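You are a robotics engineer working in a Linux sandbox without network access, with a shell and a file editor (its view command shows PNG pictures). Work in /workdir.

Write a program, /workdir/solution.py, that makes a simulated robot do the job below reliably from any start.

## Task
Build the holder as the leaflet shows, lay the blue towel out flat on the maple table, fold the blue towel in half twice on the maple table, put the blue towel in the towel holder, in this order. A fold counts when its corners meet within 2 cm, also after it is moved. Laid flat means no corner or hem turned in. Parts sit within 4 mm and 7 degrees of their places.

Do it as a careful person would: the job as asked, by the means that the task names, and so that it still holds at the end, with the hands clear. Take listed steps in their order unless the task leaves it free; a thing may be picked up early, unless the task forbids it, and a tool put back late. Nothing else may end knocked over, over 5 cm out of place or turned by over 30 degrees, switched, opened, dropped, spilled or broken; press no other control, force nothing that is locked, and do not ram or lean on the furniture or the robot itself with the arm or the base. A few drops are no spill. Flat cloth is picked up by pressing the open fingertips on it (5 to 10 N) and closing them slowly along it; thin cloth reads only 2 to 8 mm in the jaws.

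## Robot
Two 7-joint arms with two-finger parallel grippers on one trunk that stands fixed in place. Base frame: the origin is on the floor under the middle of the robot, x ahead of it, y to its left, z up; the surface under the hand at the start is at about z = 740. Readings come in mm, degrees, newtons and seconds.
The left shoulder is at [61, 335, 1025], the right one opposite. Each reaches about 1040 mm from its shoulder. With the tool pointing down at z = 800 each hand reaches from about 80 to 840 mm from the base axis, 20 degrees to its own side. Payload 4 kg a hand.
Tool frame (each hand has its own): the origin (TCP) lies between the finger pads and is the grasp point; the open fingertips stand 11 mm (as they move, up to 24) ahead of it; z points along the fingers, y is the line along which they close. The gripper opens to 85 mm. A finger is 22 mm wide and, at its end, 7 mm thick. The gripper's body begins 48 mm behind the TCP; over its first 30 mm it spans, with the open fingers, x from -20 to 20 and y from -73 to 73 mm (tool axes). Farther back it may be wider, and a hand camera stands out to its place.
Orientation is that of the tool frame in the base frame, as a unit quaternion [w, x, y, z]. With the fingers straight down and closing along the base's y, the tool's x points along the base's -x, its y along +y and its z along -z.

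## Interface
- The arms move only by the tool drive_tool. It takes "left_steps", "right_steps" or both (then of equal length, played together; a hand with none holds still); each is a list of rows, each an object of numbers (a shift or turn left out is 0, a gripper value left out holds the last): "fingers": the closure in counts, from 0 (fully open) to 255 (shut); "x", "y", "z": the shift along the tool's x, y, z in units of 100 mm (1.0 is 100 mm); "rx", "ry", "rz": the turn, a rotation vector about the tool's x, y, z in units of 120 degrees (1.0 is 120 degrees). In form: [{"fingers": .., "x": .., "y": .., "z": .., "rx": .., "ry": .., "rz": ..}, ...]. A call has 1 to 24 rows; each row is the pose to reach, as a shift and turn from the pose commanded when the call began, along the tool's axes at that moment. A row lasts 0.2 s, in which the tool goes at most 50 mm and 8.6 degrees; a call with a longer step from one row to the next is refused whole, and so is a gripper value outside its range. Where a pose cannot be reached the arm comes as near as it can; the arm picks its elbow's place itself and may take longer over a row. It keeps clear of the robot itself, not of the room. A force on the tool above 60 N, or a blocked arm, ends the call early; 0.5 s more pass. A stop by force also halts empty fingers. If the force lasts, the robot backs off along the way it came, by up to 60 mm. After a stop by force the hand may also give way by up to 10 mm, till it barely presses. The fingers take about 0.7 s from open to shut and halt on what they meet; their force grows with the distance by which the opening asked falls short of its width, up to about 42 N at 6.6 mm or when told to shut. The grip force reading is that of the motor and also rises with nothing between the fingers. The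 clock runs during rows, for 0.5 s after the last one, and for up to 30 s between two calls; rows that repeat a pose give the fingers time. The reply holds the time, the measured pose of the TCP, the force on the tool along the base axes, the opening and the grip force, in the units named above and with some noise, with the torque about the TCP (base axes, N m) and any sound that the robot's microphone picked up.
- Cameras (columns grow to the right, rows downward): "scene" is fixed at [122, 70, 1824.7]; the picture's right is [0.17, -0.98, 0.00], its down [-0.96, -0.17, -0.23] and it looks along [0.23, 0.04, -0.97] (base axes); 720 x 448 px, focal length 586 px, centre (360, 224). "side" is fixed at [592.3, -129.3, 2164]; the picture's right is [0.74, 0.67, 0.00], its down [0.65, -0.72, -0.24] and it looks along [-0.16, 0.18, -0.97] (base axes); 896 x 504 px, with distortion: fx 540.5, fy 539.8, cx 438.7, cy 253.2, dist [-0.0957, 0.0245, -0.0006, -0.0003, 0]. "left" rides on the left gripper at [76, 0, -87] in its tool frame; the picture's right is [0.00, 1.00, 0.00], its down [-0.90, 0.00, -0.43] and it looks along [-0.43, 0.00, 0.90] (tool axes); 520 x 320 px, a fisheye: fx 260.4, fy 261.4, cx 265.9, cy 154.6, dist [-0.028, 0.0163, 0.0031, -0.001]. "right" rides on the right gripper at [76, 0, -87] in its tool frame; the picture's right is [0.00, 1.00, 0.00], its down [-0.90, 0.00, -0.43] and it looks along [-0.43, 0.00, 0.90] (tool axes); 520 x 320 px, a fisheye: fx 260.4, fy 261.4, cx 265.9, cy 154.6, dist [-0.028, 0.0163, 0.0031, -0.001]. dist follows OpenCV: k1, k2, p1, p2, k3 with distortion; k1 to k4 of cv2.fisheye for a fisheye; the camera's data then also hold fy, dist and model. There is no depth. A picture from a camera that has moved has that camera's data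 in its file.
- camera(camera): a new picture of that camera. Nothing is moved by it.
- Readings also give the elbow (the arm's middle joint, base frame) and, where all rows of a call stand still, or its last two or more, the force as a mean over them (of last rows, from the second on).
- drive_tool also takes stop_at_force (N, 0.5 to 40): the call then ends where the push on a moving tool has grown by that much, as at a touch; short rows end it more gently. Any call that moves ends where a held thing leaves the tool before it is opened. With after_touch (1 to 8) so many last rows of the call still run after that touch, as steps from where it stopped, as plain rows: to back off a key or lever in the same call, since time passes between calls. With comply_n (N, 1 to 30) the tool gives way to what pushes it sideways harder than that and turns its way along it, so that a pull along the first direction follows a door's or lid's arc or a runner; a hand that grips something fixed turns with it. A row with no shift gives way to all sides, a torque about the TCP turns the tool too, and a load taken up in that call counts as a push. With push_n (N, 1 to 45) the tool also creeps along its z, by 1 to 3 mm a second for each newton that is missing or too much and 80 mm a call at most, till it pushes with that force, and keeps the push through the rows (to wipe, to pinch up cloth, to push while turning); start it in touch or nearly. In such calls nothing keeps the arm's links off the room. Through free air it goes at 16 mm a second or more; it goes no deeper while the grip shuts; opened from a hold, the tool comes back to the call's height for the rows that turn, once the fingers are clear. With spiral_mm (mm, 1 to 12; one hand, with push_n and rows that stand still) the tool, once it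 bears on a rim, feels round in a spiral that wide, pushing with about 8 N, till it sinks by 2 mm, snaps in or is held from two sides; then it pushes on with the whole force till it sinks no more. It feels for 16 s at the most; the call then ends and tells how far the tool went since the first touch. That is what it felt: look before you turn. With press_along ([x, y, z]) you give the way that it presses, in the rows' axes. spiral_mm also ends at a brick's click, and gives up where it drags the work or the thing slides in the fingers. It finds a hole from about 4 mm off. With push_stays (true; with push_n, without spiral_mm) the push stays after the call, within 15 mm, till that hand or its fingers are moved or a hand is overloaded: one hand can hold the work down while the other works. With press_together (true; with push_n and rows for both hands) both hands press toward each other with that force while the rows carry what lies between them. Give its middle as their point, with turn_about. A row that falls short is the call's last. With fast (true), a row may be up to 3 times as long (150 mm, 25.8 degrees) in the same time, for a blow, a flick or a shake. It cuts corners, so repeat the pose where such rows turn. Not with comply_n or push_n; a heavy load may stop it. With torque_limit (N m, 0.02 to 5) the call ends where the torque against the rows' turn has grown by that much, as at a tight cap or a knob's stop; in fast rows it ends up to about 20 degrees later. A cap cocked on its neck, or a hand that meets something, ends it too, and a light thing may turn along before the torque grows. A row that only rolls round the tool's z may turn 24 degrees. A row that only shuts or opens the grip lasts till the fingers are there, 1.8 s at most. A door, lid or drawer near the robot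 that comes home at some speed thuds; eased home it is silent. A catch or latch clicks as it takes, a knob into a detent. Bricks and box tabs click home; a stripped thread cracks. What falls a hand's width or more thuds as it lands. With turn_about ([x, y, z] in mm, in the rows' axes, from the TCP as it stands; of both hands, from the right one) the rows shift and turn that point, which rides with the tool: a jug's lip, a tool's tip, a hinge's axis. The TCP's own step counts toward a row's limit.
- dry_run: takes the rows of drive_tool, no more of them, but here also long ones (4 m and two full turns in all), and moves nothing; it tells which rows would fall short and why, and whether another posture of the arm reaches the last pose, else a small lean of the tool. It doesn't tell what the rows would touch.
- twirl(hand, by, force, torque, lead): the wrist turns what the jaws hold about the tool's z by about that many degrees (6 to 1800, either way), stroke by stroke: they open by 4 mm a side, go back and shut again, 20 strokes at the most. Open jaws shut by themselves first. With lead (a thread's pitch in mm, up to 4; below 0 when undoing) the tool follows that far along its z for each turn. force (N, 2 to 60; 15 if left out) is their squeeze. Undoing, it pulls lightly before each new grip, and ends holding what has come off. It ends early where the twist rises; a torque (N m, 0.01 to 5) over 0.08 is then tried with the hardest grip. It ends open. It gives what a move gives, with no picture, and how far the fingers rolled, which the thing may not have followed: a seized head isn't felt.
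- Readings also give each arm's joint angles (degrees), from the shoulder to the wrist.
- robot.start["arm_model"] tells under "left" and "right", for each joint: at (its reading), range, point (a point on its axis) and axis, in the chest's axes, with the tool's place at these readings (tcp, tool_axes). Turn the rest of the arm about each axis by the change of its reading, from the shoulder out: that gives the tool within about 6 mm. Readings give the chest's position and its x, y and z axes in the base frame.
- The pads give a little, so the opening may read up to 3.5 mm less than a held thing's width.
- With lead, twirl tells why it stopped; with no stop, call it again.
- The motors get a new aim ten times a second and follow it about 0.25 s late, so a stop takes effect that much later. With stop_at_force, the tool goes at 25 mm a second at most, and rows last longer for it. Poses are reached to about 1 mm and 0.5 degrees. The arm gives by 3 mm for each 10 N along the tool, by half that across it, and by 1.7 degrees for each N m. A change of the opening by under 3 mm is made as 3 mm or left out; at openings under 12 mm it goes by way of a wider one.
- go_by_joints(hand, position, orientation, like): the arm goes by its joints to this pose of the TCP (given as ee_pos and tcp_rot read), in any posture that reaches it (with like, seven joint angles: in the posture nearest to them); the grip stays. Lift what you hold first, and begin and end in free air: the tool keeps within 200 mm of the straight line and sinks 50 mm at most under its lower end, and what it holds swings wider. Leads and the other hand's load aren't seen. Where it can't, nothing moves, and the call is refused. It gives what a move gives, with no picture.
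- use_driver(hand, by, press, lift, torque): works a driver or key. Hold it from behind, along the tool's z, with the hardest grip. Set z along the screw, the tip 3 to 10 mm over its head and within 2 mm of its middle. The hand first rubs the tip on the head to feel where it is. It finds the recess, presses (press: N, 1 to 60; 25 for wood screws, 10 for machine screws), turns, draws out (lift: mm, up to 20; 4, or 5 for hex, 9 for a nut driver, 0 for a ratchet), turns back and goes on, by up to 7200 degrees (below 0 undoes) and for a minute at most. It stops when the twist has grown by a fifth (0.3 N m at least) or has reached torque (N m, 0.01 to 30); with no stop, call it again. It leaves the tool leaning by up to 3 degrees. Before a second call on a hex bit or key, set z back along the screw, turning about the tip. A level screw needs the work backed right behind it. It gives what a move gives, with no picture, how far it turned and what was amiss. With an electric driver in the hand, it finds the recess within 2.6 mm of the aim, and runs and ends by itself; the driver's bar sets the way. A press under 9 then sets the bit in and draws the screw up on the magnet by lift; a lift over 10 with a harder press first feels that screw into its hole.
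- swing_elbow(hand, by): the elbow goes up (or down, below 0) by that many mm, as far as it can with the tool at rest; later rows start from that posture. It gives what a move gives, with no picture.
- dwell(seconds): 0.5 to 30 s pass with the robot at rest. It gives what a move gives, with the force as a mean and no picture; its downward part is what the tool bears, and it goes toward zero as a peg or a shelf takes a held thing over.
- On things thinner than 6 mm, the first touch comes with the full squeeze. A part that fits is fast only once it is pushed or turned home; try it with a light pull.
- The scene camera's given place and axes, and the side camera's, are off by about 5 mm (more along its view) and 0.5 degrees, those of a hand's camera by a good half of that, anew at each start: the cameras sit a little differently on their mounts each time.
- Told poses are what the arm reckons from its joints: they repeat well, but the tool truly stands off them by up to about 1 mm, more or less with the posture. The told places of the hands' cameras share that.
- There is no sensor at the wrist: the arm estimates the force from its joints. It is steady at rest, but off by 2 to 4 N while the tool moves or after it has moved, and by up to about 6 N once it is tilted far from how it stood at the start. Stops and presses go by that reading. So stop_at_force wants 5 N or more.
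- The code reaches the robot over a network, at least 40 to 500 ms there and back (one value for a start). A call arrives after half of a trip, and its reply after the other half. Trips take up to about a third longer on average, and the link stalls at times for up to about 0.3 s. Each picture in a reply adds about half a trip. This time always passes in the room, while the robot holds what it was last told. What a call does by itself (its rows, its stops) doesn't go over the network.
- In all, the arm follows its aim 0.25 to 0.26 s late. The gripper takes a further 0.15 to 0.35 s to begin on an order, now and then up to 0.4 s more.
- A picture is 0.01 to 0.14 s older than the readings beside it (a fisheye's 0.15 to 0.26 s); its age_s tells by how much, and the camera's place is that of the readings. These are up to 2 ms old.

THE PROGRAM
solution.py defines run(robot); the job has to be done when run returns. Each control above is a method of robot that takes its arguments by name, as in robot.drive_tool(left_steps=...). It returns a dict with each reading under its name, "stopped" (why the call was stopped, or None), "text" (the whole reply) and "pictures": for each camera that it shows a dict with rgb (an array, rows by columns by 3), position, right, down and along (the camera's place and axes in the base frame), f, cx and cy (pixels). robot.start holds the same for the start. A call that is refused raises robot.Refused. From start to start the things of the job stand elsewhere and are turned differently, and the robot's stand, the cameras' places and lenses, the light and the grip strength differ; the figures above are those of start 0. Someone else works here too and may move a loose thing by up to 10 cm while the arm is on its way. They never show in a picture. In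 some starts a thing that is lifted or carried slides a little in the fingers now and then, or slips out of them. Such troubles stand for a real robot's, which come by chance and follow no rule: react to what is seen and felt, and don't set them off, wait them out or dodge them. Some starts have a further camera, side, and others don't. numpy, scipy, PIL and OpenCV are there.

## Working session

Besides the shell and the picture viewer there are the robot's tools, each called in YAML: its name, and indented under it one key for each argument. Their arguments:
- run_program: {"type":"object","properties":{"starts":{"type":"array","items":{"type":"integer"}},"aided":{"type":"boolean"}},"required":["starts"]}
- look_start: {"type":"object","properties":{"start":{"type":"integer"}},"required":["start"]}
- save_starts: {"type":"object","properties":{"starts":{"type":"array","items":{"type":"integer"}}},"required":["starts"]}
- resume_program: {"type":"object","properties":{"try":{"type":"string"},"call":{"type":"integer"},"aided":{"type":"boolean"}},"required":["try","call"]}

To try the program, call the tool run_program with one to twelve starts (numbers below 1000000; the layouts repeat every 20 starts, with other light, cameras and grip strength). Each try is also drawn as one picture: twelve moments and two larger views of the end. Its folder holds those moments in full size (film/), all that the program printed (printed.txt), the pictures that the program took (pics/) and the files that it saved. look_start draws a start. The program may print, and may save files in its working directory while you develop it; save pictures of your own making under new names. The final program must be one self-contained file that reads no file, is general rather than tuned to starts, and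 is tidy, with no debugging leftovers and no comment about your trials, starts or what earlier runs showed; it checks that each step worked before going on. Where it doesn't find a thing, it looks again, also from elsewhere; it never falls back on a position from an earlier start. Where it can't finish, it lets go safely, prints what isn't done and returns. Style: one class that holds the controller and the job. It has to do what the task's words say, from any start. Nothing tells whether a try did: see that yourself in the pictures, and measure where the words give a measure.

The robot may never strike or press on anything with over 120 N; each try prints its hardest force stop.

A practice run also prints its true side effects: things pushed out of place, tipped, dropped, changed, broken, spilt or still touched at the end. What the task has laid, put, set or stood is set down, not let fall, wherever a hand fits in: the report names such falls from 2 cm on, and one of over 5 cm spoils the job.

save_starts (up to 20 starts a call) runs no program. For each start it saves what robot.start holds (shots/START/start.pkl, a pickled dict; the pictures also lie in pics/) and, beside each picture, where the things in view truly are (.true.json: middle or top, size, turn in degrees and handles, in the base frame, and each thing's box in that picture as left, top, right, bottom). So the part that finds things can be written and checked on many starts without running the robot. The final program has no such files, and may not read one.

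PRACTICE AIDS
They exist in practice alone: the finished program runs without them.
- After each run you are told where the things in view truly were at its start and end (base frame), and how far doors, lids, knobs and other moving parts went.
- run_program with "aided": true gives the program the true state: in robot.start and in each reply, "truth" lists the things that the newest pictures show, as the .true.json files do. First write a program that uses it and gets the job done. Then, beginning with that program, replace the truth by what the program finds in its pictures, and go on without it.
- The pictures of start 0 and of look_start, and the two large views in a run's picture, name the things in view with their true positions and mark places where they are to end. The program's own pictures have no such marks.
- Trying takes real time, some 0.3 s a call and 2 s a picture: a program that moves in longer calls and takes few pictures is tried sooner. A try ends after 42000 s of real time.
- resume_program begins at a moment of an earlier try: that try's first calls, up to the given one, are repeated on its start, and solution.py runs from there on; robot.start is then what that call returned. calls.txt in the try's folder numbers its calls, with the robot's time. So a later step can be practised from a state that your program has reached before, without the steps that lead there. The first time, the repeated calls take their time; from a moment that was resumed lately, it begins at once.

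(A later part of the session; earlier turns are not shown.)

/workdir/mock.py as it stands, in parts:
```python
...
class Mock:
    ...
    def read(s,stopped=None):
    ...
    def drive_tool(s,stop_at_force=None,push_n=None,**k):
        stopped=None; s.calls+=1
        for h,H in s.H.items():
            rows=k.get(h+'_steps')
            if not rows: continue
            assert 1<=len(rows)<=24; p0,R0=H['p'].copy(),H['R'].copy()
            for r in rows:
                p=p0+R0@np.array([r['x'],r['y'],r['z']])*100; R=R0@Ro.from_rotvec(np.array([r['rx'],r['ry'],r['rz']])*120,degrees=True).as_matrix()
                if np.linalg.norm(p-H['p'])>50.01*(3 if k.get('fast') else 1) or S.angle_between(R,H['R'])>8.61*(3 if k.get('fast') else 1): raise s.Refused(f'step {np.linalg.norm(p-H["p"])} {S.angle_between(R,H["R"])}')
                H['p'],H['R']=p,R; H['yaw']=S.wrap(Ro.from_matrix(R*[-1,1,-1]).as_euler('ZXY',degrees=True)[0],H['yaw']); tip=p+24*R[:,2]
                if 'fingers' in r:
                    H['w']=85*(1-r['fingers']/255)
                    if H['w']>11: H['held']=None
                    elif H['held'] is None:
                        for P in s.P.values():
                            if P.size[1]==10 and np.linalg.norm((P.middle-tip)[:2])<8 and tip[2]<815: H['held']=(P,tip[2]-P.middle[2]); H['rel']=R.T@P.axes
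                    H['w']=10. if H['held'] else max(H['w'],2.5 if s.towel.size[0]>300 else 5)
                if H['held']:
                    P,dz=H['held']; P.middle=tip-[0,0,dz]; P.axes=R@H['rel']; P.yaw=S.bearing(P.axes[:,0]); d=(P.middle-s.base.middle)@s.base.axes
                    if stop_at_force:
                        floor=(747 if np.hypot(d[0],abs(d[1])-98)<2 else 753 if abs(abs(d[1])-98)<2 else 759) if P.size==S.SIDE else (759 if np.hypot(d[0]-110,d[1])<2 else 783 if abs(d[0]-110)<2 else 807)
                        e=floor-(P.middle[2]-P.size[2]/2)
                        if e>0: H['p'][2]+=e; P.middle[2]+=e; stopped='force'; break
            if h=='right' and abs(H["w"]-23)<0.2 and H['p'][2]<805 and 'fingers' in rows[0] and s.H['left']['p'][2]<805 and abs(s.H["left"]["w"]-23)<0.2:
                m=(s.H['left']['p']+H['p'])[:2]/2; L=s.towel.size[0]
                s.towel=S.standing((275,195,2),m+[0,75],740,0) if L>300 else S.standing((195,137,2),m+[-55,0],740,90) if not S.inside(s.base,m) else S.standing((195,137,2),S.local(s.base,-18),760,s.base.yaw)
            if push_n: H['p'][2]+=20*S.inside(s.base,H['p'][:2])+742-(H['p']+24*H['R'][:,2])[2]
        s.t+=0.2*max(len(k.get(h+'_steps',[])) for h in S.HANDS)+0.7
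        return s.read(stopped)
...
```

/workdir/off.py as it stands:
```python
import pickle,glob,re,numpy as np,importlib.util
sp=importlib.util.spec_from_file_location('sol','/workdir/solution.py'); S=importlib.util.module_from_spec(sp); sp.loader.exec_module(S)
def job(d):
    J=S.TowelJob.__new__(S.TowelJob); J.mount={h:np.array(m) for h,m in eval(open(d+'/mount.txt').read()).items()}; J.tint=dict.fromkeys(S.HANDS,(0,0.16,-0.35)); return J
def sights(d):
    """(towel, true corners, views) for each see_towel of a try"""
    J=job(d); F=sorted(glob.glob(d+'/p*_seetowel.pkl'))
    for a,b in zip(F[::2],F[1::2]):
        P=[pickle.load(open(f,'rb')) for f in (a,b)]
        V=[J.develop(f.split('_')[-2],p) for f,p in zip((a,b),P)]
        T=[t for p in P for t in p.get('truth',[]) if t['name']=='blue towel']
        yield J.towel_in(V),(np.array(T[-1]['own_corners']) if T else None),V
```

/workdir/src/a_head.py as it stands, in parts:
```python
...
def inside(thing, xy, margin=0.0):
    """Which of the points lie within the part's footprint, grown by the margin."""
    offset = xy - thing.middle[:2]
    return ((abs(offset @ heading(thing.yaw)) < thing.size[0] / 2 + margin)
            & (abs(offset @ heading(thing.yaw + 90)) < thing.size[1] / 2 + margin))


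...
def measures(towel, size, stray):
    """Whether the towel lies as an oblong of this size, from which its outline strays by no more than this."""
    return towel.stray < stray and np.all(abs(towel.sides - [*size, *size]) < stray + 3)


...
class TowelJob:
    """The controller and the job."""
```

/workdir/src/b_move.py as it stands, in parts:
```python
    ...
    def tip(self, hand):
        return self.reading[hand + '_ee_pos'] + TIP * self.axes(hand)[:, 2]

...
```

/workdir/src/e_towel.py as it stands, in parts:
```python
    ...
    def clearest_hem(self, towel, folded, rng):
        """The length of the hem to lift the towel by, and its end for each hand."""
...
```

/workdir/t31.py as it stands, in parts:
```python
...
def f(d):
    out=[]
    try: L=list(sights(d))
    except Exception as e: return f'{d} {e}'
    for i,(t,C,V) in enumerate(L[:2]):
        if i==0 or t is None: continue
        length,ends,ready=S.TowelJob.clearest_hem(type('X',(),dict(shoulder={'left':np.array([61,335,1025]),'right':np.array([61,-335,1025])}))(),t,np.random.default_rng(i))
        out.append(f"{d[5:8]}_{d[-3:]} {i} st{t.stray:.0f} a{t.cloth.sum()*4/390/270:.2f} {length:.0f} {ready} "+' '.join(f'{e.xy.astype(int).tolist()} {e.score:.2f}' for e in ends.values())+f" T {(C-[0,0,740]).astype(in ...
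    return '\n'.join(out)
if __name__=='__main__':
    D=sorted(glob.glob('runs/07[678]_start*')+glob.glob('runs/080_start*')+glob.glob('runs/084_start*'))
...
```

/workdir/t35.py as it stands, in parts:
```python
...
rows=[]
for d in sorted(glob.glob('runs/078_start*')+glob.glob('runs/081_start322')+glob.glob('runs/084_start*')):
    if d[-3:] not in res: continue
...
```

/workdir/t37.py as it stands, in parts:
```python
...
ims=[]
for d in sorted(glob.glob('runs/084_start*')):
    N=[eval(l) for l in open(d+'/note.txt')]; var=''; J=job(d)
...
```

```bash
cd /workdir; cat > t39.py <<'E'
from off import *
from multiprocessing import Pool
def f(d):
    out=[]
    try: L=list(sights(d))
    except Exception as e: return ''
    X=type('X',(),dict(lifted=np.zeros(2),shoulder={'left':np.array([61,335,1025]),'right':np.array([61,-335,1025])}))()
    for i,(t,C,V) in enumerate(L):
        if t is None or S.measures(t,S.FLAT,11): continue
        folded=i>0 and t.share<0.62
        length,ends=S.TowelJob.clearest_hem(X,t,folded,np.random.default_rng(i)); X.lifted=ends['left'].into*(t.share>0.62)
        out.append(f"{d[5:8]}_{d[-3:]} {i} st{t.stray:.0f} a{t.share:.2f} {length:.0f} "+' '.join(f'{e.xy.astype(int).tolist()} {e.score:.2f}' for e in ends.values())+f" d{np.linalg.norm(ends['left'].xy-ends['right'].xy):.0f} T {(C-[0,0,740]).astype(int).tolist() if C is not None else ''}".replace(', ',','))
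    return '\n'.join(out)
if __name__=='__main__':
    D=sorted(glob.glob('runs/078_start*')+glob.glob('runs/084_start*'))
    for r in Pool(2).map(f,D): print(r)
E
python t39.py > /tmp/o.txt; grep -E '_[0-9]+ 0 ' /tmp/o.txt | cut -c1-75; grep -vE '_[0-9]+ [01] ' /tmp/o.txt | cut -c1-150; grep -E '_[0-9]+ 1 ' /tmp/o.txt | grep -v ' 390 '
```

```text
078_280 0 st37 a0.27 270 [366, 296] 0.40 [466, 142] 1.00 d184 T [[458,46,1]
078_281 0 st43 a0.27 270 [362, 300] 0.40 [468, 142] 1.00 d190 T [[458,46,1]
078_282 0 st36 a0.26 270 [362, 298] 0.40 [468, 144] 1.00 d187 T [[458,46,1]
078_283 0 st40 a0.27 270 [362, 298] 0.40 [468, 144] 1.00 d187 T [[458,46,1]
078_284 0 st41 a0.26 270 [362, 298] 0.40 [468, 140] 1.00 d190 T [[458,46,1]
078_285 0 st36 a0.26 270 [362, 296] 0.40 [466, 140] 1.00 d187 T [[458,46,1]
078_286 0 st35 a0.27 270 [366, 296] 0.40 [468, 140] 1.00 d186 T [[458,46,1]
078_288 0 st38 a0.27 270 [364, 248] 0.40 [468, 90] 1.00 d189 T [[458,-4,1],
078_289 0 st37 a0.26 270 [364, 298] 0.40 [470, 142] 1.00 d189 T [[458,46,1]
078_290 0 st38 a0.27 270 [358, 300] 0.40 [466, 140] 1.00 d193 T [[458,46,1]
078_291 0 st38 a0.27 270 [364, 298] 0.40 [470, 142] 1.00 d189 T [[458,46,1]
084_340 0 st38 a0.27 270 [364, 296] 0.40 [468, 142] 1.00 d186 T [[458,46,1]
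084_341 0 st40 a0.27 270 [360, 298] 0.40 [466, 140] 1.00 d190 T [[458,46,1]
084_342 0 st40 a0.27 270 [360, 298] 0.40 [468, 142] 1.00 d190 T [[458,46,1]
084_343 0 st39 a0.27 270 [362, 298] 0.40 [468, 144] 1.00 d187 T [[458,46,1]
084_344 0 st38 a0.26 270 [364, 296] 0.40 [468, 140] 1.00 d187 T [[458,46,1]
084_345 0 st35 a0.26 270 [348, 300] 0.40 [468, 144] 0.99 d197 T [[458,46,1]
084_346 0 st36 a0.27 270 [362, 298] 0.40 [468, 140] 1.00 d190 T [[458,46,1]
084_347 0 st39 a0.27 270 [366, 298] 0.40 [468, 142] 1.00 d186 T [[458,46,1]
084_348 0 st48 a0.26 270 [362, 248] 0.40 [470, 92] 1.00 d190 T [[458,-4,1],
084_349 0 st37 a0.26 270 [364, 298] 0.40 [468, 142] 1.00 d187 T [[458,46,1]
084_350 0 st37 a0.26 270 [360, 300] 0.40 [468, 142] 1.00 d191 T [[458,46,1]
084_351 0 st36 a0.26 270 [362, 298] 0.40 [468, 144] 1.00 d187 T [[458,46,1]
078_280 3 st5 a0.53 270 [262, 204] 1.00 [536, 202] 1.00 d274 T [[539,203,1],[265,201,4],[265,205,10],[537,205,2]]
078_280 4 st11 a0.52 270 [276, 212] 0.59 [534, 196] 1.00 d258 T [[536,202,1],[264,202,4],[278,214,9],[534,202,3]]
078_280 5 st10 a0.27 390 [364, 206] 1.00 [376, 12] 0.63 d194 T [[510,213,1],[507,203,1],[494,212,1],[490,213,5]]
078_280 6 st9 a0.27 390 [464, 216] 0.48 [476, 16] 0.71 d200 T [[486,215,3],[483,207,3],[482,207,1],[469,217,5]]
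078_280 7 st11 a0.26 390 [368, 184] 0.85 [368, -8] 0.40 d192 T [[509,167,1],[491,182,3],[490,181,1],[496,167,6]]
078_281 3 st3 a0.53 270 [264, 210] 1.00 [542, 208] 1.00 d278 T [[537,211,1],[263,206,1],[265,210,8],[539,212,3]]
078_281 4 st6 a0.49 270 [278, 210] 0.40 [534, 206] 1.00 d256 T [[531,208,1],[277,213,1],[288,219,9],[535,207,2]]
078_281 5 st9 a0.49 270 [272, 210] 0.71 [528, 204] 1.00 d256 T [[527,206,1],[267,207,1],[275,213,10],[528,206,2]]
078_281 6 st8 a0.49 270 [268, 208] 0.85 [524, 210] 1.00 d256 T [[522,212,1],[263,204,1],[270,209,10],[523,211,3]]
078_281 7 st11 a0.50 270 [256, 180] 0.83 [524, 204] 1.00 d269 T [[522,208,1],[254,174,1],[256,181,9],[524,208,3]]
078_281 8 st24 a0.57 270 [268, 266] 1.00 [532, 274] 1.00 d264 T [[425,35,1],[293,104,1],[271,269,11],[531,276,1]]
078_281 9 st12 a0.89 390 [518, 370] 0.93 [520, -18] 1.00 d388 T [[520,-22,1],[267,22,2],[258,344,1],[519,369,1]]
078_282 2 st16 a0.97 270 [264, -18] 0.71 [530, -26] 1.00 d266 T [[531,-31,1],[261,-19,1],[283,372,6],[494,298,1]]
078_282 3 st20 a0.99 390 [274, 360] 1.00 [262, -34] 0.96 d394 T [[527,-40,1],[260,-36,1],[272,359,6],[516,316,1]]
078_282 4 st17 a1.02 270 [268, -34] 0.98 [536, -42] 1.00 d268 T [[538,-44,1],[267,-38,1],[271,357,4],[519,329,1]]
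078_282 5 st16 a1.02 390 [216, 356] 0.96 [210, -38] 1.00 d394 T [[481,-43,1],[207,-37,1],[213,358,4],[468,330,1]]
078_282 6 st4 a0.52 270 [262, 204] 1.00 [538, 198] 1.00 d276 T [[539,203,1],[262,206,1],[262,207,6],[519,189,2]]
078_282 7 st5 a0.52 270 [268, 208] 1.00 [536, 206] 1.00 d268 T [[541,207,1],[267,208,1],[270,209,5],[521,193,2]]
078_282 8 st3 a0.26 390 [516, 206] 1.00 [512, 10] 1.00 d196 T [[518,208,2],[511,208,1],[503,209,1],[511,197,5]]
078_282 9 st4 a0.26 390 [526, 202] 0.47 [520, 8] 1.00 d194 T [[536,201,2],[529,202,1],[521,204,1],[522,197,6]]
078_282 10 st3 a0.26 390 [536, 196] 0.47 [524, 2] 1.00 d194 T [[555,192,2],[549,193,1],[541,195,1],[536,191,6]]
078_282 11 st5 a0.26 390 [346, 200] 0.80 [352, 10] 0.66 d190 T [[487,206,3],[478,204,2],[473,205,1],[471,202,6]]
078_282 12 st10 a0.21 390 [254, -170] 0.40 [458, -208] 0.17 d208 T [[274,-103,22],[273,-119,21],[272,-119,20],[273,-123,25]]
078_282 13 st19 a0.19 270 [368, 184] 0.40 [508, 140] 0.33 d147 T [[514,138,1],[482,111,1],[344,43,1],[360,142,1]]
078_282 14 st22 a0.20 270 [376, 204] 0.46 [326, 46] 0.40 d166 T [[490,152,1],[462,116,1],[339,40,1],[372,146,10]]
078_283 3 st4 a0.53 270 [262, 198] 1.00 [536, 198] 1.00 d274 T [[538,199,1],[263,196,1],[264,199,5],[537,199,3]]
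078_283 4 st6 a0.52 270 [266, 186] 1.00 [538, 200] 0.96 d272 T [[538,202,1],[266,188,1],[268,190,6],[535,200,3]]
078_283 5 st5 a0.27 390 [516, 198] 0.91 [514, 4] 1.00 d194 T [[517,200,2],[515,193,1],[496,203,1],[510,196,6]]
078_283 6 st6 a0.27 390 [532, 194] 0.68 [518, -2] 1.00 d196 T [[535,195,2],[533,187,1],[515,199,1],[525,193,6]]
078_283 7 st9 a0.27 390 [460, 210] 0.40 [486, 18] 1.00 d194 T [[485,203,2],[484,196,1],[460,211,1],[467,205,7]]
078_284 3 st4 a0.52 270 [266, 212] 0.98 [540, 210] 1.00 d274 T [[538,212,1],[265,209,3],[266,212,7],[539,214,3]]
078_284 4 st7 a0.52 270 [274, 208] 0.97 [548, 214] 0.40 d274 T [[546,214,1],[273,210,3],[277,211,7],[529,219,2]]
078_284 5 st7 a0.28 390 [360, 212] 0.87 [376, 20] 0.73 d193 T [[512,219,2],[507,215,1],[481,224,1],[492,223,5]]
078_285 3 st3 a0.52 270 [266, 212] 0.98 [542, 208] 1.00 d276 T [[538,211,1],[264,202,2],[267,214,8],[542,212,3]]
078_285 4 st7 a0.49 270 [280, 220] 0.78 [526, 210] 1.00 d246 T [[528,216,1],[274,211,2],[282,221,8],[526,214,3]]
078_285 5 st6 a0.50 270 [260, 206] 1.00 [524, 218] 1.00 d264 T [[528,220,1],[265,209,2],[263,209,10],[527,218,3]]
078_285 6 st3 a0.25 390 [496, 212] 0.92 [508, 28] 1.00 d184 T [[499,218,9],[489,215,8],[456,214,1],[498,217,14]]
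078_285 7 st3 a0.25 390 [488, 212] 1.00 [484, 20] 1.00 d192 T [[489,218,4],[483,214,3],[479,212,1],[491,215,5]]
078_285 8 st3 a0.21 390 [256, -242] 0.40 [426, -166] 0.40 d186 T [[244,-166,23],[250,-170,22],[251,-174,20],[248,-163,24]]
078_285 9 st15 a0.21 270 [284, 212] 0.28 [372, 78] 0.40 d160 T [[258,199,1],[322,189,4],[323,116,1],[254,194,1]]
078_285 10 st36 a0.40 390 [440, 274] 0.61 [292, -22] 1.00 d331 T [[442,279,2],[503,239,1],[399,68,5],[291,-24,1]]
078_286 3 st3 a0.53 270 [264, 230] 1.00 [538, 228] 1.00 d274 T [[536,233,1],[263,224,9],[265,231,11],[538,233,3]]
078_286 4 st8 a0.50 270 [276, 232] 0.80 [546, 218] 0.48 d270 T [[549,218,1],[278,231,8],[279,235,9],[540,221,3]]
078_286 5 st15 a0.39 270 [260, 94] 0.40 [524, 130] 0.85 d266 T [[527,131,1],[268,57,11],[258,91,5],[519,105,3]]

078_288 2 st10 a0.96 270 [276, 282] 1.00 [548, 290] 1.00 d272 T [[506,-78,1],[305,-103,1],[276,281,8],[548,295,1]]
078_288 3 st18 a0.98 390 [476, 292] 1.00 [468, -80] 0.77 d372 T [[455,-74,1],[239,-104,1],[208,280,7],[477,297,1]]
078_288 4 st18 a0.98 390 [262, 274] 1.00 [312, -108] 0.94 d385 T [[511,-30,1],[310,-108,1],[262,274,7],[534,306,1]]
078_288 6 st3 a0.52 270 [260, 152] 1.00 [538, 154] 1.00 d278 T [[538,155,1],[262,156,4],[260,155,6],[537,159,2]]
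078_288 7 st4 a0.27 390 [514, 154] 1.00 [510, -42] 1.00 d196 T [[517,153,5],[513,155,1],[501,156,1],[514,155,6]]
078_288 8 st2 a0.26 390 [482, 156] 1.00 [486, -38] 1.00 d194 T [[488,154,8],[486,156,2],[477,156,1],[482,155,9]]
078_288 9 st5 a0.27 390 [474, 158] 0.48 [496, -36] 1.00 d195 T [[495,155,10],[494,156,2],[485,156,1],[475,160,4]]
078_288 10 st5 a0.27 390 [480, 158] 0.48 [500, -36] 1.00 d195 T [[500,154,9],[499,155,2],[490,155,1],[480,159,4]]
078_288 11 st4 a0.27 390 [490, 160] 0.48 [514, -30] 1.00 d192 T [[507,158,9],[505,160,2],[497,159,1],[488,162,4]]
078_288 12 st4 a0.26 390 [504, 156] 0.91 [516, -38] 1.00 d194 T [[510,155,8],[507,157,2],[499,156,1],[500,154,8]]
078_288 13 st15 a0.51 270 [282, 216] 1.00 [554, 190] 1.00 d273 T [[403,41,1],[255,149,7],[281,221,1],[554,195,4]]
078_289 3 st5 a0.53 270 [264, 192] 1.00 [538, 196] 1.00 d274 T [[536,198,1],[262,193,2],[265,193,6],[538,199,3]]
078_289 4 st6 a0.50 270 [288, 204] 0.89 [536, 194] 1.00 d248 T [[530,198,1],[286,201,2],[288,204,3],[536,194,2]]
078_289 5 st21 a0.39 270 [262, 98] 0.56 [510, 114] 0.40 d249 T [[513,112,1],[257,87,2],[260,99,3],[509,91,2]]
078_289 6 st17 a0.35 270 [304, 106] 0.56 [556, 80] 0.40 d253 T [[519,56,8],[335,132,2],[302,107,3],[548,106,1]]
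078_289 7 st60 a0.41 270 [292, 360] 0.35 [512, 210] 0.40 d266 T [[541,320,3],[474,262,1],[303,359,16],[485,388,4]]
078_289 8 st29 a0.28 270 [292, 288] 0.40 [542, 368] 0.20 d262 T [[471,360,1],[540,337,1],[295,339,1],[413,305,1]]
078_290 2 st28 a0.83 390 [464, 336] 0.99 [462, -50] 1.00 d386 T [[467,-52,1],[250,12,1],[265,346,7],[465,341,1]]
078_290 4 st4 a0.53 270 [260, 172] 1.00 [538, 174] 1.00 d278 T [[537,174,1],[262,169,4],[263,174,9],[539,175,3]]
078_291 3 st4 a0.53 270 [262, 174] 0.94 [536, 180] 1.00 d274 T [[537,179,1],[262,175,2],[263,176,7],[538,179,3]]
078_291 4 st15 a0.50 270 [256, 168] 0.84 [524, 184] 0.92 d268 T [[523,186,1],[254,167,2],[295,190,4],[525,182,2]]
078_291 5 st19 a0.28 390 [500, 178] 0.82 [498, -12] 0.99 d190 T [[496,182,2],[505,139,1],[486,182,1],[496,181,4]]
078_291 6 st32 a0.49 270 [300, 250] 0.99 [552, 226] 1.00 d253 T [[424,26,1],[264,126,12],[301,250,9],[552,230,1]]
078_291 7 st33 a0.98 390 [532, 342] 0.84 [522, -44] 1.00 d386 T [[524,-44,1],[297,-2,12],[285,348,12],[534,342,1]]
078_291 9 st3 a0.53 270 [264, 178] 1.00 [540, 178] 1.00 d276 T [[535,180,1],[262,173,9],[266,178,8],[538,180,3]]
078_291 10 st15 a0.51 270 [276, 182] 0.59 [528, 180] 1.00 d252 T [[524,182,1],[252,167,12],[279,186,12],[528,179,2]]
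078_291 11 st15 a0.51 270 [242, 166] 0.52 [520, 182] 1.00 d278 T [[515,186,1],[245,166,11],[276,187,10],[519,183,2]]
084_340 3 st4 a0.53 270 [272, 230] 0.92 [548, 234] 1.00 d276 T [[547,236,1],[274,230,2],[274,233,7],[547,238,2]]
084_341 3 st4 a0.53 270 [276, 242] 1.00 [552, 240] 1.00 d276 T [[552,240,1],[277,242,2],[279,243,7],[552,242,3]]
084_341 4 st11 a0.52 270 [272, 238] 0.40 [546, 240] 1.00 d274 T [[551,240,1],[275,243,2],[292,253,6],[546,238,3]]
084_341 5 st6 a0.53 270 [276, 240] 0.56 [548, 240] 1.00 d272 T [[550,242,1],[274,239,2],[284,245,7],[548,240,3]]
084_342 3 st2 a0.53 270 [272, 234] 1.00 [548, 238] 1.00 d276 T [[549,236,1],[276,232,1],[274,237,7],[549,237,3]]
084_342 4 st3 a0.27 390 [312, 236] 1.00 [308, 42] 1.00 d194 T [[309,236,2],[311,229,4],[313,236,11],[318,237,1]]
084_343 3 st4 a0.52 270 [276, 228] 0.91 [550, 226] 1.00 d274 T [[550,230,1],[278,226,2],[277,228,10],[548,231,3]]
084_344 3 st4 a0.52 270 [272, 236] 0.87 [548, 238] 1.00 d276 T [[548,240,1],[275,238,3],[274,239,10],[546,243,2]]
084_344 4 st4 a0.26 390 [312, 238] 0.99 [310, 48] 0.96 d190 T [[312,240,3],[313,236,6],[316,239,15],[326,243,1]]
084_344 5 st4 a0.26 390 [310, 238] 0.93 [310, 46] 0.96 d192 T [[308,238,3],[310,235,6],[315,237,15],[321,241,2]]
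084_345 3 st5 a0.52 270 [274, 222] 1.00 [548, 220] 1.00 d274 T [[545,223,1],[275,218,8],[275,223,9],[547,224,3]]
084_345 4 st15 a0.51 270 [292, 222] 0.69 [548, 208] 0.69 d256 T [[548,212,1],[274,204,9],[291,221,6],[542,214,2]]
084_346 3 st4 a0.52 270 [276, 258] 0.84 [552, 256] 1.00 d276 T [[551,258,1],[279,256,3],[277,256,10],[550,261,2]]
084_347 3 st6 a0.53 270 [274, 216] 0.90 [550, 218] 1.00 d276 T [[546,219,1],[273,213,2],[275,218,2],[549,219,3]]
084_347 4 st43 a0.30 390 [316, 212] 0.89 [316, 6] 0.58 d206 T [[352,98,1],[273,105,1],[316,212,3],[322,217,1]]
084_348 2 st5 a0.80 390 [446, 304] 0.58 [444, -84] 1.00 d388 T [[446,-85,1],[273,-56,1],[244,306,1],[446,307,1]]
084_348 3 st13 a1.02 270 [268, 310] 1.00 [532, 276] 1.00 d266 T [[527,-97,1],[268,-75,15],[265,307,11],[527,269,1]]
084_348 4 st13 a1.00 390 [522, 310] 0.60 [528, -62] 1.00 d372 T [[530,-64,1],[271,-51,14],[263,334,2],[525,293,1]]
084_348 5 st3 a0.52 270 [272, 186] 1.00 [546, 186] 0.96 d274 T [[548,185,1],[288,169,1],[270,186,8],[544,183,3]]
084_349 3 st3 a0.52 270 [272, 226] 1.00 [548, 224] 1.00 d276 T [[550,224,1],[276,224,3],[273,229,9],[547,227,2]]
084_350 2 st5 a0.78 390 [434, 330] 0.98 [420, -56] 1.00 d386 T [[424,-59,1],[250,-25,1],[279,332,5],[436,333,1]]
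084_350 3 st13 a1.03 270 [260, 344] 0.92 [532, 340] 1.00 d272 T [[532,-50,1],[269,-37,11],[261,341,9],[534,341,1]]
084_350 4 st12 a1.03 390 [530, 332] 1.00 [530, -56] 1.00 d388 T [[532,-57,1],[268,-43,11],[262,336,9],[531,335,1]]
084_350 5 st5 a0.53 270 [272, 200] 1.00 [550, 200] 1.00 d278 T [[547,201,1],[286,184,1],[274,199,11],[548,203,3]]
084_350 6 st6 a0.52 270 [286, 214] 1.00 [558, 202] 1.00 d272 T [[551,204,1],[290,189,1],[285,212,9],[560,202,2]]
084_351 3 st4 a0.52 270 [274, 204] 1.00 [548, 206] 1.00 d274 T [[550,207,1],[277,205,3],[275,206,7],[548,210,2]]
084_351 4 st4 a0.26 390 [312, 206] 1.00 [310, 14] 1.00 d192 T [[310,207,1],[310,202,7],[315,206,11],[321,207,1]]
```

```bash
cd /workdir; python - <<'E'
s=open('mock.py').read()
a="            if push_n: H['p'][2]+=20*S.inside(s.base,H['p'][:2])+742-(H['p']+24*H['R'][:,2])[2]\n"
b="""            tip=H['p']+24*H['R'][:,2]
            if push_n: H['p'][2]+=(807 if any(P.size[1]==10 and S.inside(P,tip[:2],3) for P in s.P.values()) else 20*S.inside(s.base,H['p'][:2])+742)-tip[2]
"""
assert a in s; open('mock.py','w').write(s.replace(a,b))
E
rm -f /tmp/mock/*; (python mock.py 4 13 & python mock.py 8 17; wait) 2>&1 | cut -c1-600; grep -E 'BEGIN|BUILT|SLIP|top ' /tmp/mock/say.txt | grep -v SEE | cut -c1-40 | head -60 | paste - - -
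```

```text
8 t 295 calls 144 pics 58 Not done: build the holder; lay out, fold and stow the towel (a slat was not found).
17 t 1104 calls 556 pics 180 Not done: build the holder; lay out, fold and stow the towel (a slat did not go into its place).
4 t 1166 calls 577 pics 194 Not done: build the holder; lay out, fold and stow the towel (a slat did not go into its place).
13 t 429 calls 212 pics 87 Not done: build the holder; lay out, fold and stow the towel (a slat was not found).
top right 0.0 #61 t100(21)  r: [ 383.4 -	top right 0.0 #65 t107(21)  r: [ 500.3 -	top right -0.4 #63 t104(22)  r: [ 300.5 
top right 0.0 #67 t110(22)  r: [ 428.1 -	top left 0.0 #94 t154(30)  l: [ 297.6 -1	top left 0.0 #98 t161(31)  l: [ 414.4 -1
top left 0.0 #96 t158(32)  l: [ 337.9 -1	top left 0.0 #100 t164(32)  l: [ 465.5 -	top cross -21.9 #128 t214(36)  l: [ 526.
top cross -25.2 #130 t217(37)  l: [ 478.	top cross -20.0 #178 t289(48)  r: [ 526.	top cross -20.0 #226 t358(66)  r: [ 526.
top cross -20.0 #275 t430(75)  r: [ 526.	top right 0.0 #63 t103(15)  r: [ 310. -2	top right 0.0 #67 t109(15)  r: [ 440. -2
top cross -20.0 #329 t510(88)  r: [ 526.	top cross -20.0 #360 t559(93)  r: [ 526.	top cross -20.0 #391 t607(97)  r: [ 526.
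top left 0.0 #103 t163(25)  l: [310.  -3	top left 0.0 #107 t170(25)  l: [440. -30	top cross -20.0 #137 t222(28)  l: [ 484.
top cross -20.0 #429 t664(104)  r: [ 526	top cross -20.0 #170 t276(34)  r: [ 485.	top cross -20.0 #468 t725(112)  r: [ 526
top cross -20.0 #252 t392(56)  r: [ 485.	top cross -20.0 #284 t441(61)  r: [ 485.	top cross -20.0 #555 t852(137)  r: [ 526
top cross -20.0 #333 t514(70)  r: [ 485.	top cross -20.0 #365 t563(76)  r: [ 485.	top cross -20.0 #398 t616(81)  r: [ 485.
top cross -20.0 #611 t932(154)  r: [ 526	top cross -20.0 #682 t1037(178)  r: [ 52	top cross -20.0 #489 t744(111)  r: [ 485
top cross -20.0 #720 t1093(189)  r: [ 52	top cross -20.0 #768 t1163(200)  r: [ 52	top cross -20.0 #569 t855(133)  r: [ 485
top cross -20.0 #609 t917(140)  r: [ 485	top right 0.0 #63 t103(14)  r: [ 321.6 -	top right 0.0 #67 t110(14)  r: [ 448.3 -
top cross -20.0 #641 t966(145)  r: [ 485	top cross -20.0 #673 t1015(151)  r: [ 48	top left 0.0 #103 t164(25)  l: [365.8 -1
top left 0.0 #107 t171(25)  l: [492.5 -4	top cross -20.8 #137 t223(29)  l: [ 499.	top cross -20.0 #733 t1101(164)  r: [ 48
top cross -20.0 #200 t318(41)  r: [ 499.		
```

```bash
cd /workdir; ls -lt | head -30; wc -l src/*.py; cat mk2.sh; cat e64.py; cat mock.py
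```

```text
total 728
-rw-r--r--   1 agent agent  7235 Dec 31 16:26 mock.py
-rw-r--r--   1 agent agent   983 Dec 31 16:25 t39.py
-rw-r--r--   1 agent agent 82631 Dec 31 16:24 solution.py
-rw-r--r--   1 agent agent   268 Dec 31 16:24 e64.py
-rw-r--r--   1 agent agent  1466 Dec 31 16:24 lab2.py
drwxr-xr-x   8 agent agent  4096 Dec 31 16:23 old
-rw-r--r--   1 agent agent   351 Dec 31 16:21 t38.py
drwxr-xr-x 294 agent agent 12288 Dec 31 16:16 runs
-rw-r--r--   1 agent agent    67 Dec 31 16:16 r2.py
-rwxr-xr-x   1 agent agent    95 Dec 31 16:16 q.sh
-rw-r--r--   1 agent agent  3606 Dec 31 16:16 r0.py
-rwxr-xr-x   1 agent agent   117 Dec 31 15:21 mkr.sh
-rw-r--r--   1 agent agent   229 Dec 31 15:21 r1.py
-rw-r--r--   1 agent agent  1458 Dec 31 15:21 t37.py
-rw-r--r--   1 agent agent  1087 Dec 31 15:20 t36.py
-rw-r--r--   1 agent agent  1061 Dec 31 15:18 t35.py
-rw-r--r--   1 agent agent   998 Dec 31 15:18 t34.py
-rw-r--r--   1 agent agent   613 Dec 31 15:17 t33.py
-rw-r--r--   1 agent agent   419 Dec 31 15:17 t32.py
-rw-r--r--   1 agent agent   881 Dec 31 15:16 t31.py
-rw-r--r--   1 agent agent   285 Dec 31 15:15 t30.py
-rw-r--r--   1 agent agent  1352 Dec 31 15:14 nd.py
-rw-r--r--   1 agent agent  4363 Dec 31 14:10 e63.py
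-rw-r--r--   1 agent agent   424 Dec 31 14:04 pk.py
-rw-r--r--   1 agent agent  3131 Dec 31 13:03 e62.py
drwxr-xr-x   2 agent agent  4096 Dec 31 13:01 sim
drwxr-xr-x   2 agent agent  4096 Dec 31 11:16 v
-rw-r--r--   1 agent agent   944 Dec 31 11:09 t29.py
-rw-r--r--   1 agent agent  3916 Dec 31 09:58 e61.py
  351 src/a_head.py
  231 src/b_move.py
  146 src/c_see.py
  316 src/d_build.py
  316 src/e_towel.py
   56 src/y_dev.py
 1416 total
#!/bin/bash
cd /workdir; cat src/[a-x]_*.py src/y_dev.py lab2.py $1 > solution.py; python -c "import solution"
def run(robot):
    J = Batch(Spy(robot)); k = J.layout() if J.robot.truth else 0
    J.BOTH_LAYERS = [(70, 30, 13), (70, 20, 10), (82, 34, 18), (64, 26, 11)][k % 4]; J.LEAN, J.PIN = 24, 20; J.limit = 3900
    open('V.txt', 'w').write(repr(J.BOTH_LAYERS))
    J.run()
"""Kinematic stand-in for smoke tests: python mock.py layout [layout...]"""
import sys,os,pickle,json,glob,numpy as np,cv2,importlib.util,io,contextlib,traceback
from scipy.spatial.transform import Rotation as Ro
sp=importlib.util.spec_from_file_location('sol','/workdir/solution.py'); S=importlib.util.module_from_spec(sp); sp.loader.exec_module(S)
class Mock:
    class Refused(Exception): pass
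    def __init__(s,n):
        st=pickle.load(open(f'/workdir/shots/{n}/start.pkl','rb')); T={}
        for f in glob.glob(f'/workdir/shots/{n}/**/*.true.json',recursive=True):
            j=json.load(open(f))
            for t in (j if isinstance(j,list) else j['things']):
                if 'centre' in t: T[(t['name'],tuple(t['centre']))]=t
        s.T=list(T.values()); s.P={}
        for i,t in enumerate(s.T):
            sz={'towel holder':S.BASE,'side slat':S.SIDE,'cross slat':S.CROSS,'slat board':(290,140,12)}.get(t['name'])
            if sz: s.P[i]=S.standing(sz,t['centre'][:2],752 if sz[1]==10 else 740,t['yaw']+90)
            if t['name']=='towel holder': s.base=s.P[i]
        s.towel=S.standing((392,275,2),(390,[t for t in s.T if t['name']=='blue towel'][0]['centre'][1]),740,88)
        s.H={h:dict(p=np.array(st[h+'_ee_pos']),R=np.diag([-1.,1,-1]),w=85.,yaw=0.,held=None) for h in S.HANDS}
        for h in S.HANDS: s.H[h]['R']=S.frame(-180); s.H[h]['yaw']=-180.
        s.t=0; s.calls=0; s.pics=0; s.start=s.read(); s.start['truth']=s.truth()
    def truth(s):
        for i,p in s.P.items(): s.T[i]=dict(s.T[i],centre=p.middle.round().tolist(),yaw=p.yaw-90,tilt=0)
        return [dict(t,own_corners=[[0,0,0]]*4,top_z=750) for t in s.T]
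    def read(s,stopped=None):
        r={'stopped':stopped,'text':'','clock':s.t,'chest position':[0,0,1025]}
        for h,H in s.H.items():
            sh=np.array([61,335 if h=='left' else -335,1025]); w=H['p']-309*H['R'][:,2]; q=S.bearing(w-sh)-180-H['yaw']
            far=np.linalg.norm(w-sh); lean=np.degrees(np.arccos((w-sh)[2]/far)-np.arccos(np.clip((421**2+far**2-314**2)/(842*far),-1,1)))
            if s.calls>3 and lean<3: print('   MOCK lean',h,round(lean),H['p'].round(),s.calls)
            if s.calls>3 and (abs(q)>178 or not 262<np.linalg.norm(w-sh)<712): print('   MOCK reach',h,round(q),round(np.linalg.norm(w-sh)),H['p'].round())
            r.update({h+'_ee_pos':H['p'].tolist(),h+'_tcp_rot':np.roll(Ro.from_matrix(H['R']).as_quat(),1).tolist(),h+'_grip_width':H['w'],h+'_contact_force':[0,0,0],h+'_elbow':sh.tolist(),h+'_joint angles':[0,20,0,0,0,70]+[q if h=='left' else -q]})
        return r
    def dwell(s,seconds): s.t+=seconds; return s.read()
    def drive_tool(s,stop_at_force=None,push_n=None,**k):
        stopped=None; s.calls+=1
        for h,H in s.H.items():
            rows=k.get(h+'_steps')
            if not rows: continue
            assert 1<=len(rows)<=24; p0,R0=H['p'].copy(),H['R'].copy()
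            for r in rows:
                p=p0+R0@np.array([r['x'],r['y'],r['z']])*100; R=R0@Ro.from_rotvec(np.array([r['rx'],r['ry'],r['rz']])*120,degrees=True).as_matrix()
                if np.linalg.norm(p-H['p'])>50.01*(3 if k.get('fast') else 1) or S.angle_between(R,H['R'])>8.61*(3 if k.get('fast') else 1): raise s.Refused(f'step {np.linalg.norm(p-H["p"])} {S.angle_between(R,H["R"])}')
                H['p'],H['R']=p,R; H['yaw']=S.wrap(Ro.from_matrix(R*[-1,1,-1]).as_euler('ZXY',degrees=True)[0],H['yaw']); tip=p+24*R[:,2]
                if 'fingers' in r:
                    H['w']=85*(1-r['fingers']/255)
                    if H['w']>11: H['held']=None
                    elif H['held'] is None:
                        for P in s.P.values():
                            if P.size[1]==10 and np.linalg.norm((P.middle-tip)[:2])<8 and tip[2]<815: H['held']=(P,tip[2]-P.middle[2]); H['rel']=R.T@P.axes
                    H['w']=10. if H['held'] else max(H['w'],2.5 if s.towel.size[0]>300 else 5)
                if H['held']:
                    P,dz=H['held']; P.middle=tip-[0,0,dz]; P.axes=R@H['rel']; P.yaw=S.bearing(P.axes[:,0]); d=(P.middle-s.base.middle)@s.base.axes
                    if stop_at_force:
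                        floor=(747 if np.hypot(d[0],abs(d[1])-98)<2 else 753 if abs(abs(d[1])-98)<2 else 759) if P.size==S.SIDE else (759 if np.hypot(d[0]-110,d[1])<2 else 783 if abs(d[0]-110)<2 else 807)
                        e=floor-(P.middle[2]-P.size[2]/2)
                        if e>0: H['p'][2]+=e; P.middle[2]+=e; stopped='force'; break
            if h=='right' and abs(H["w"]-23)<0.2 and H['p'][2]<805 and 'fingers' in rows[0] and s.H['left']['p'][2]<805 and abs(s.H["left"]["w"]-23)<0.2:
                m=(s.H['left']['p']+H['p'])[:2]/2; L=s.towel.size[0]
                s.towel=S.standing((275,195,2),m+[0,75],740,0) if L>300 else S.standing((195,137,2),m+[-55,0],740,90) if not S.inside(s.base,m) else S.standing((195,137,2),S.local(s.base,-18),760,s.base.yaw)
            tip=H['p']+24*H['R'][:,2]
            if push_n: H['p'][2]+=(807 if any(P.size[1]==10 and S.inside(P,tip[:2],3) for P in s.P.values()) else 20*S.inside(s.base,H['p'][:2])+742)-tip[2]
        s.t+=0.2*max(len(k.get(h+'_steps',[])) for h in S.HANDS)+0.7
        return s.read(stopped)
    def camera(s,camera):
        s.pics+=1
        if camera not in s.H: return {'pictures':{camera:{}},'truth':s.truth()}
        H=s.H[camera]; R=H['R']; A=R@np.array([[0,1,0],[-0.9015,0,-0.4328],[-0.4328,0,0.9015]]).T; o=H['p']+R@[76,0,-87]
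        x,y=np.meshgrid((np.arange(520)-260)/260,(np.arange(320)-160)/260); a=np.hypot(x,y)+1e-9; D=np.dstack([x/a*np.sin(a),y/a*np.sin(a),np.cos(a)])@A.T
        at=lambda z:o+D*((z-o[2])/np.minimum(D[...,2],-1e-3))[...,None]
        im=np.zeros((320,520,3))+[215,180,120]; G=at(742); m=S.inside(s.towel,G[...,:2]); im[m]=[60,110,170]
        im[m&(((G[...,:2]-s.towel.middle[:2])@S.heading(s.towel.yaw+90)+120)%39.5<13)]=[215,210,195]
        for P in sorted(s.P.values(),key=lambda P:(P.size[1]==10,-np.linalg.norm(P.middle-o))):
            im[S.hits(P,o,o+D)]=[225,220,205] if P.size[1]==140 else [80,50,32]; G=at(P.middle[2]+P.size[2]/2)[...,:2]
            if P.size[1]!=140: im[S.inside(P,G)]=[150,105,75]
            if P.size==S.SIDE: im[S.inside(S.standing((12,10,1),S.local(P,110),0,P.yaw),G)]=[40,25,15]
            if P.size==S.BASE:
                for sg in (1,-1): im[S.inside(S.standing(S.GROOVE,S.local(P,0,sg*98),0,P.yaw),G)]=[40,22,15]
        if s.towel.middle[2]>755: im[S.inside(s.towel,at(765)[...,:2])]=[60,110,170]
        return {'truth':s.truth(),'pictures':{camera:dict(rgb=im.astype(np.uint8),position=o,right=A[:,0],down=A[:,1],along=A[:,2],f=260,fy=260,cx=260,cy=160,dist=[0,0,0,0])}}
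os.makedirs('/tmp/mock',exist_ok=True); os.chdir('/tmp/mock')
for n in sys.argv[1:]:
    m=Mock(int(n)); out=io.StringIO()
    try:
        with contextlib.redirect_stdout(out): S.run(m)
    except Exception: out.write('CRASH '+traceback.format_exc()[-900:])
    L=out.getvalue().split('\n'); bad=[i for i,l in enumerate(L) if 'CRASH' in l]
    print(n,'t',round(m.t),'calls',m.calls,'pics',m.pics,*(L if os.environ.get('V') else [l for l in L if 'MOCK' in l or 'FAIL' in l or 'ot done' in l][:8]+(L[bad[0]:] if bad else [])),sep='\n' if bad or os.environ.get('V') else ' ')
```

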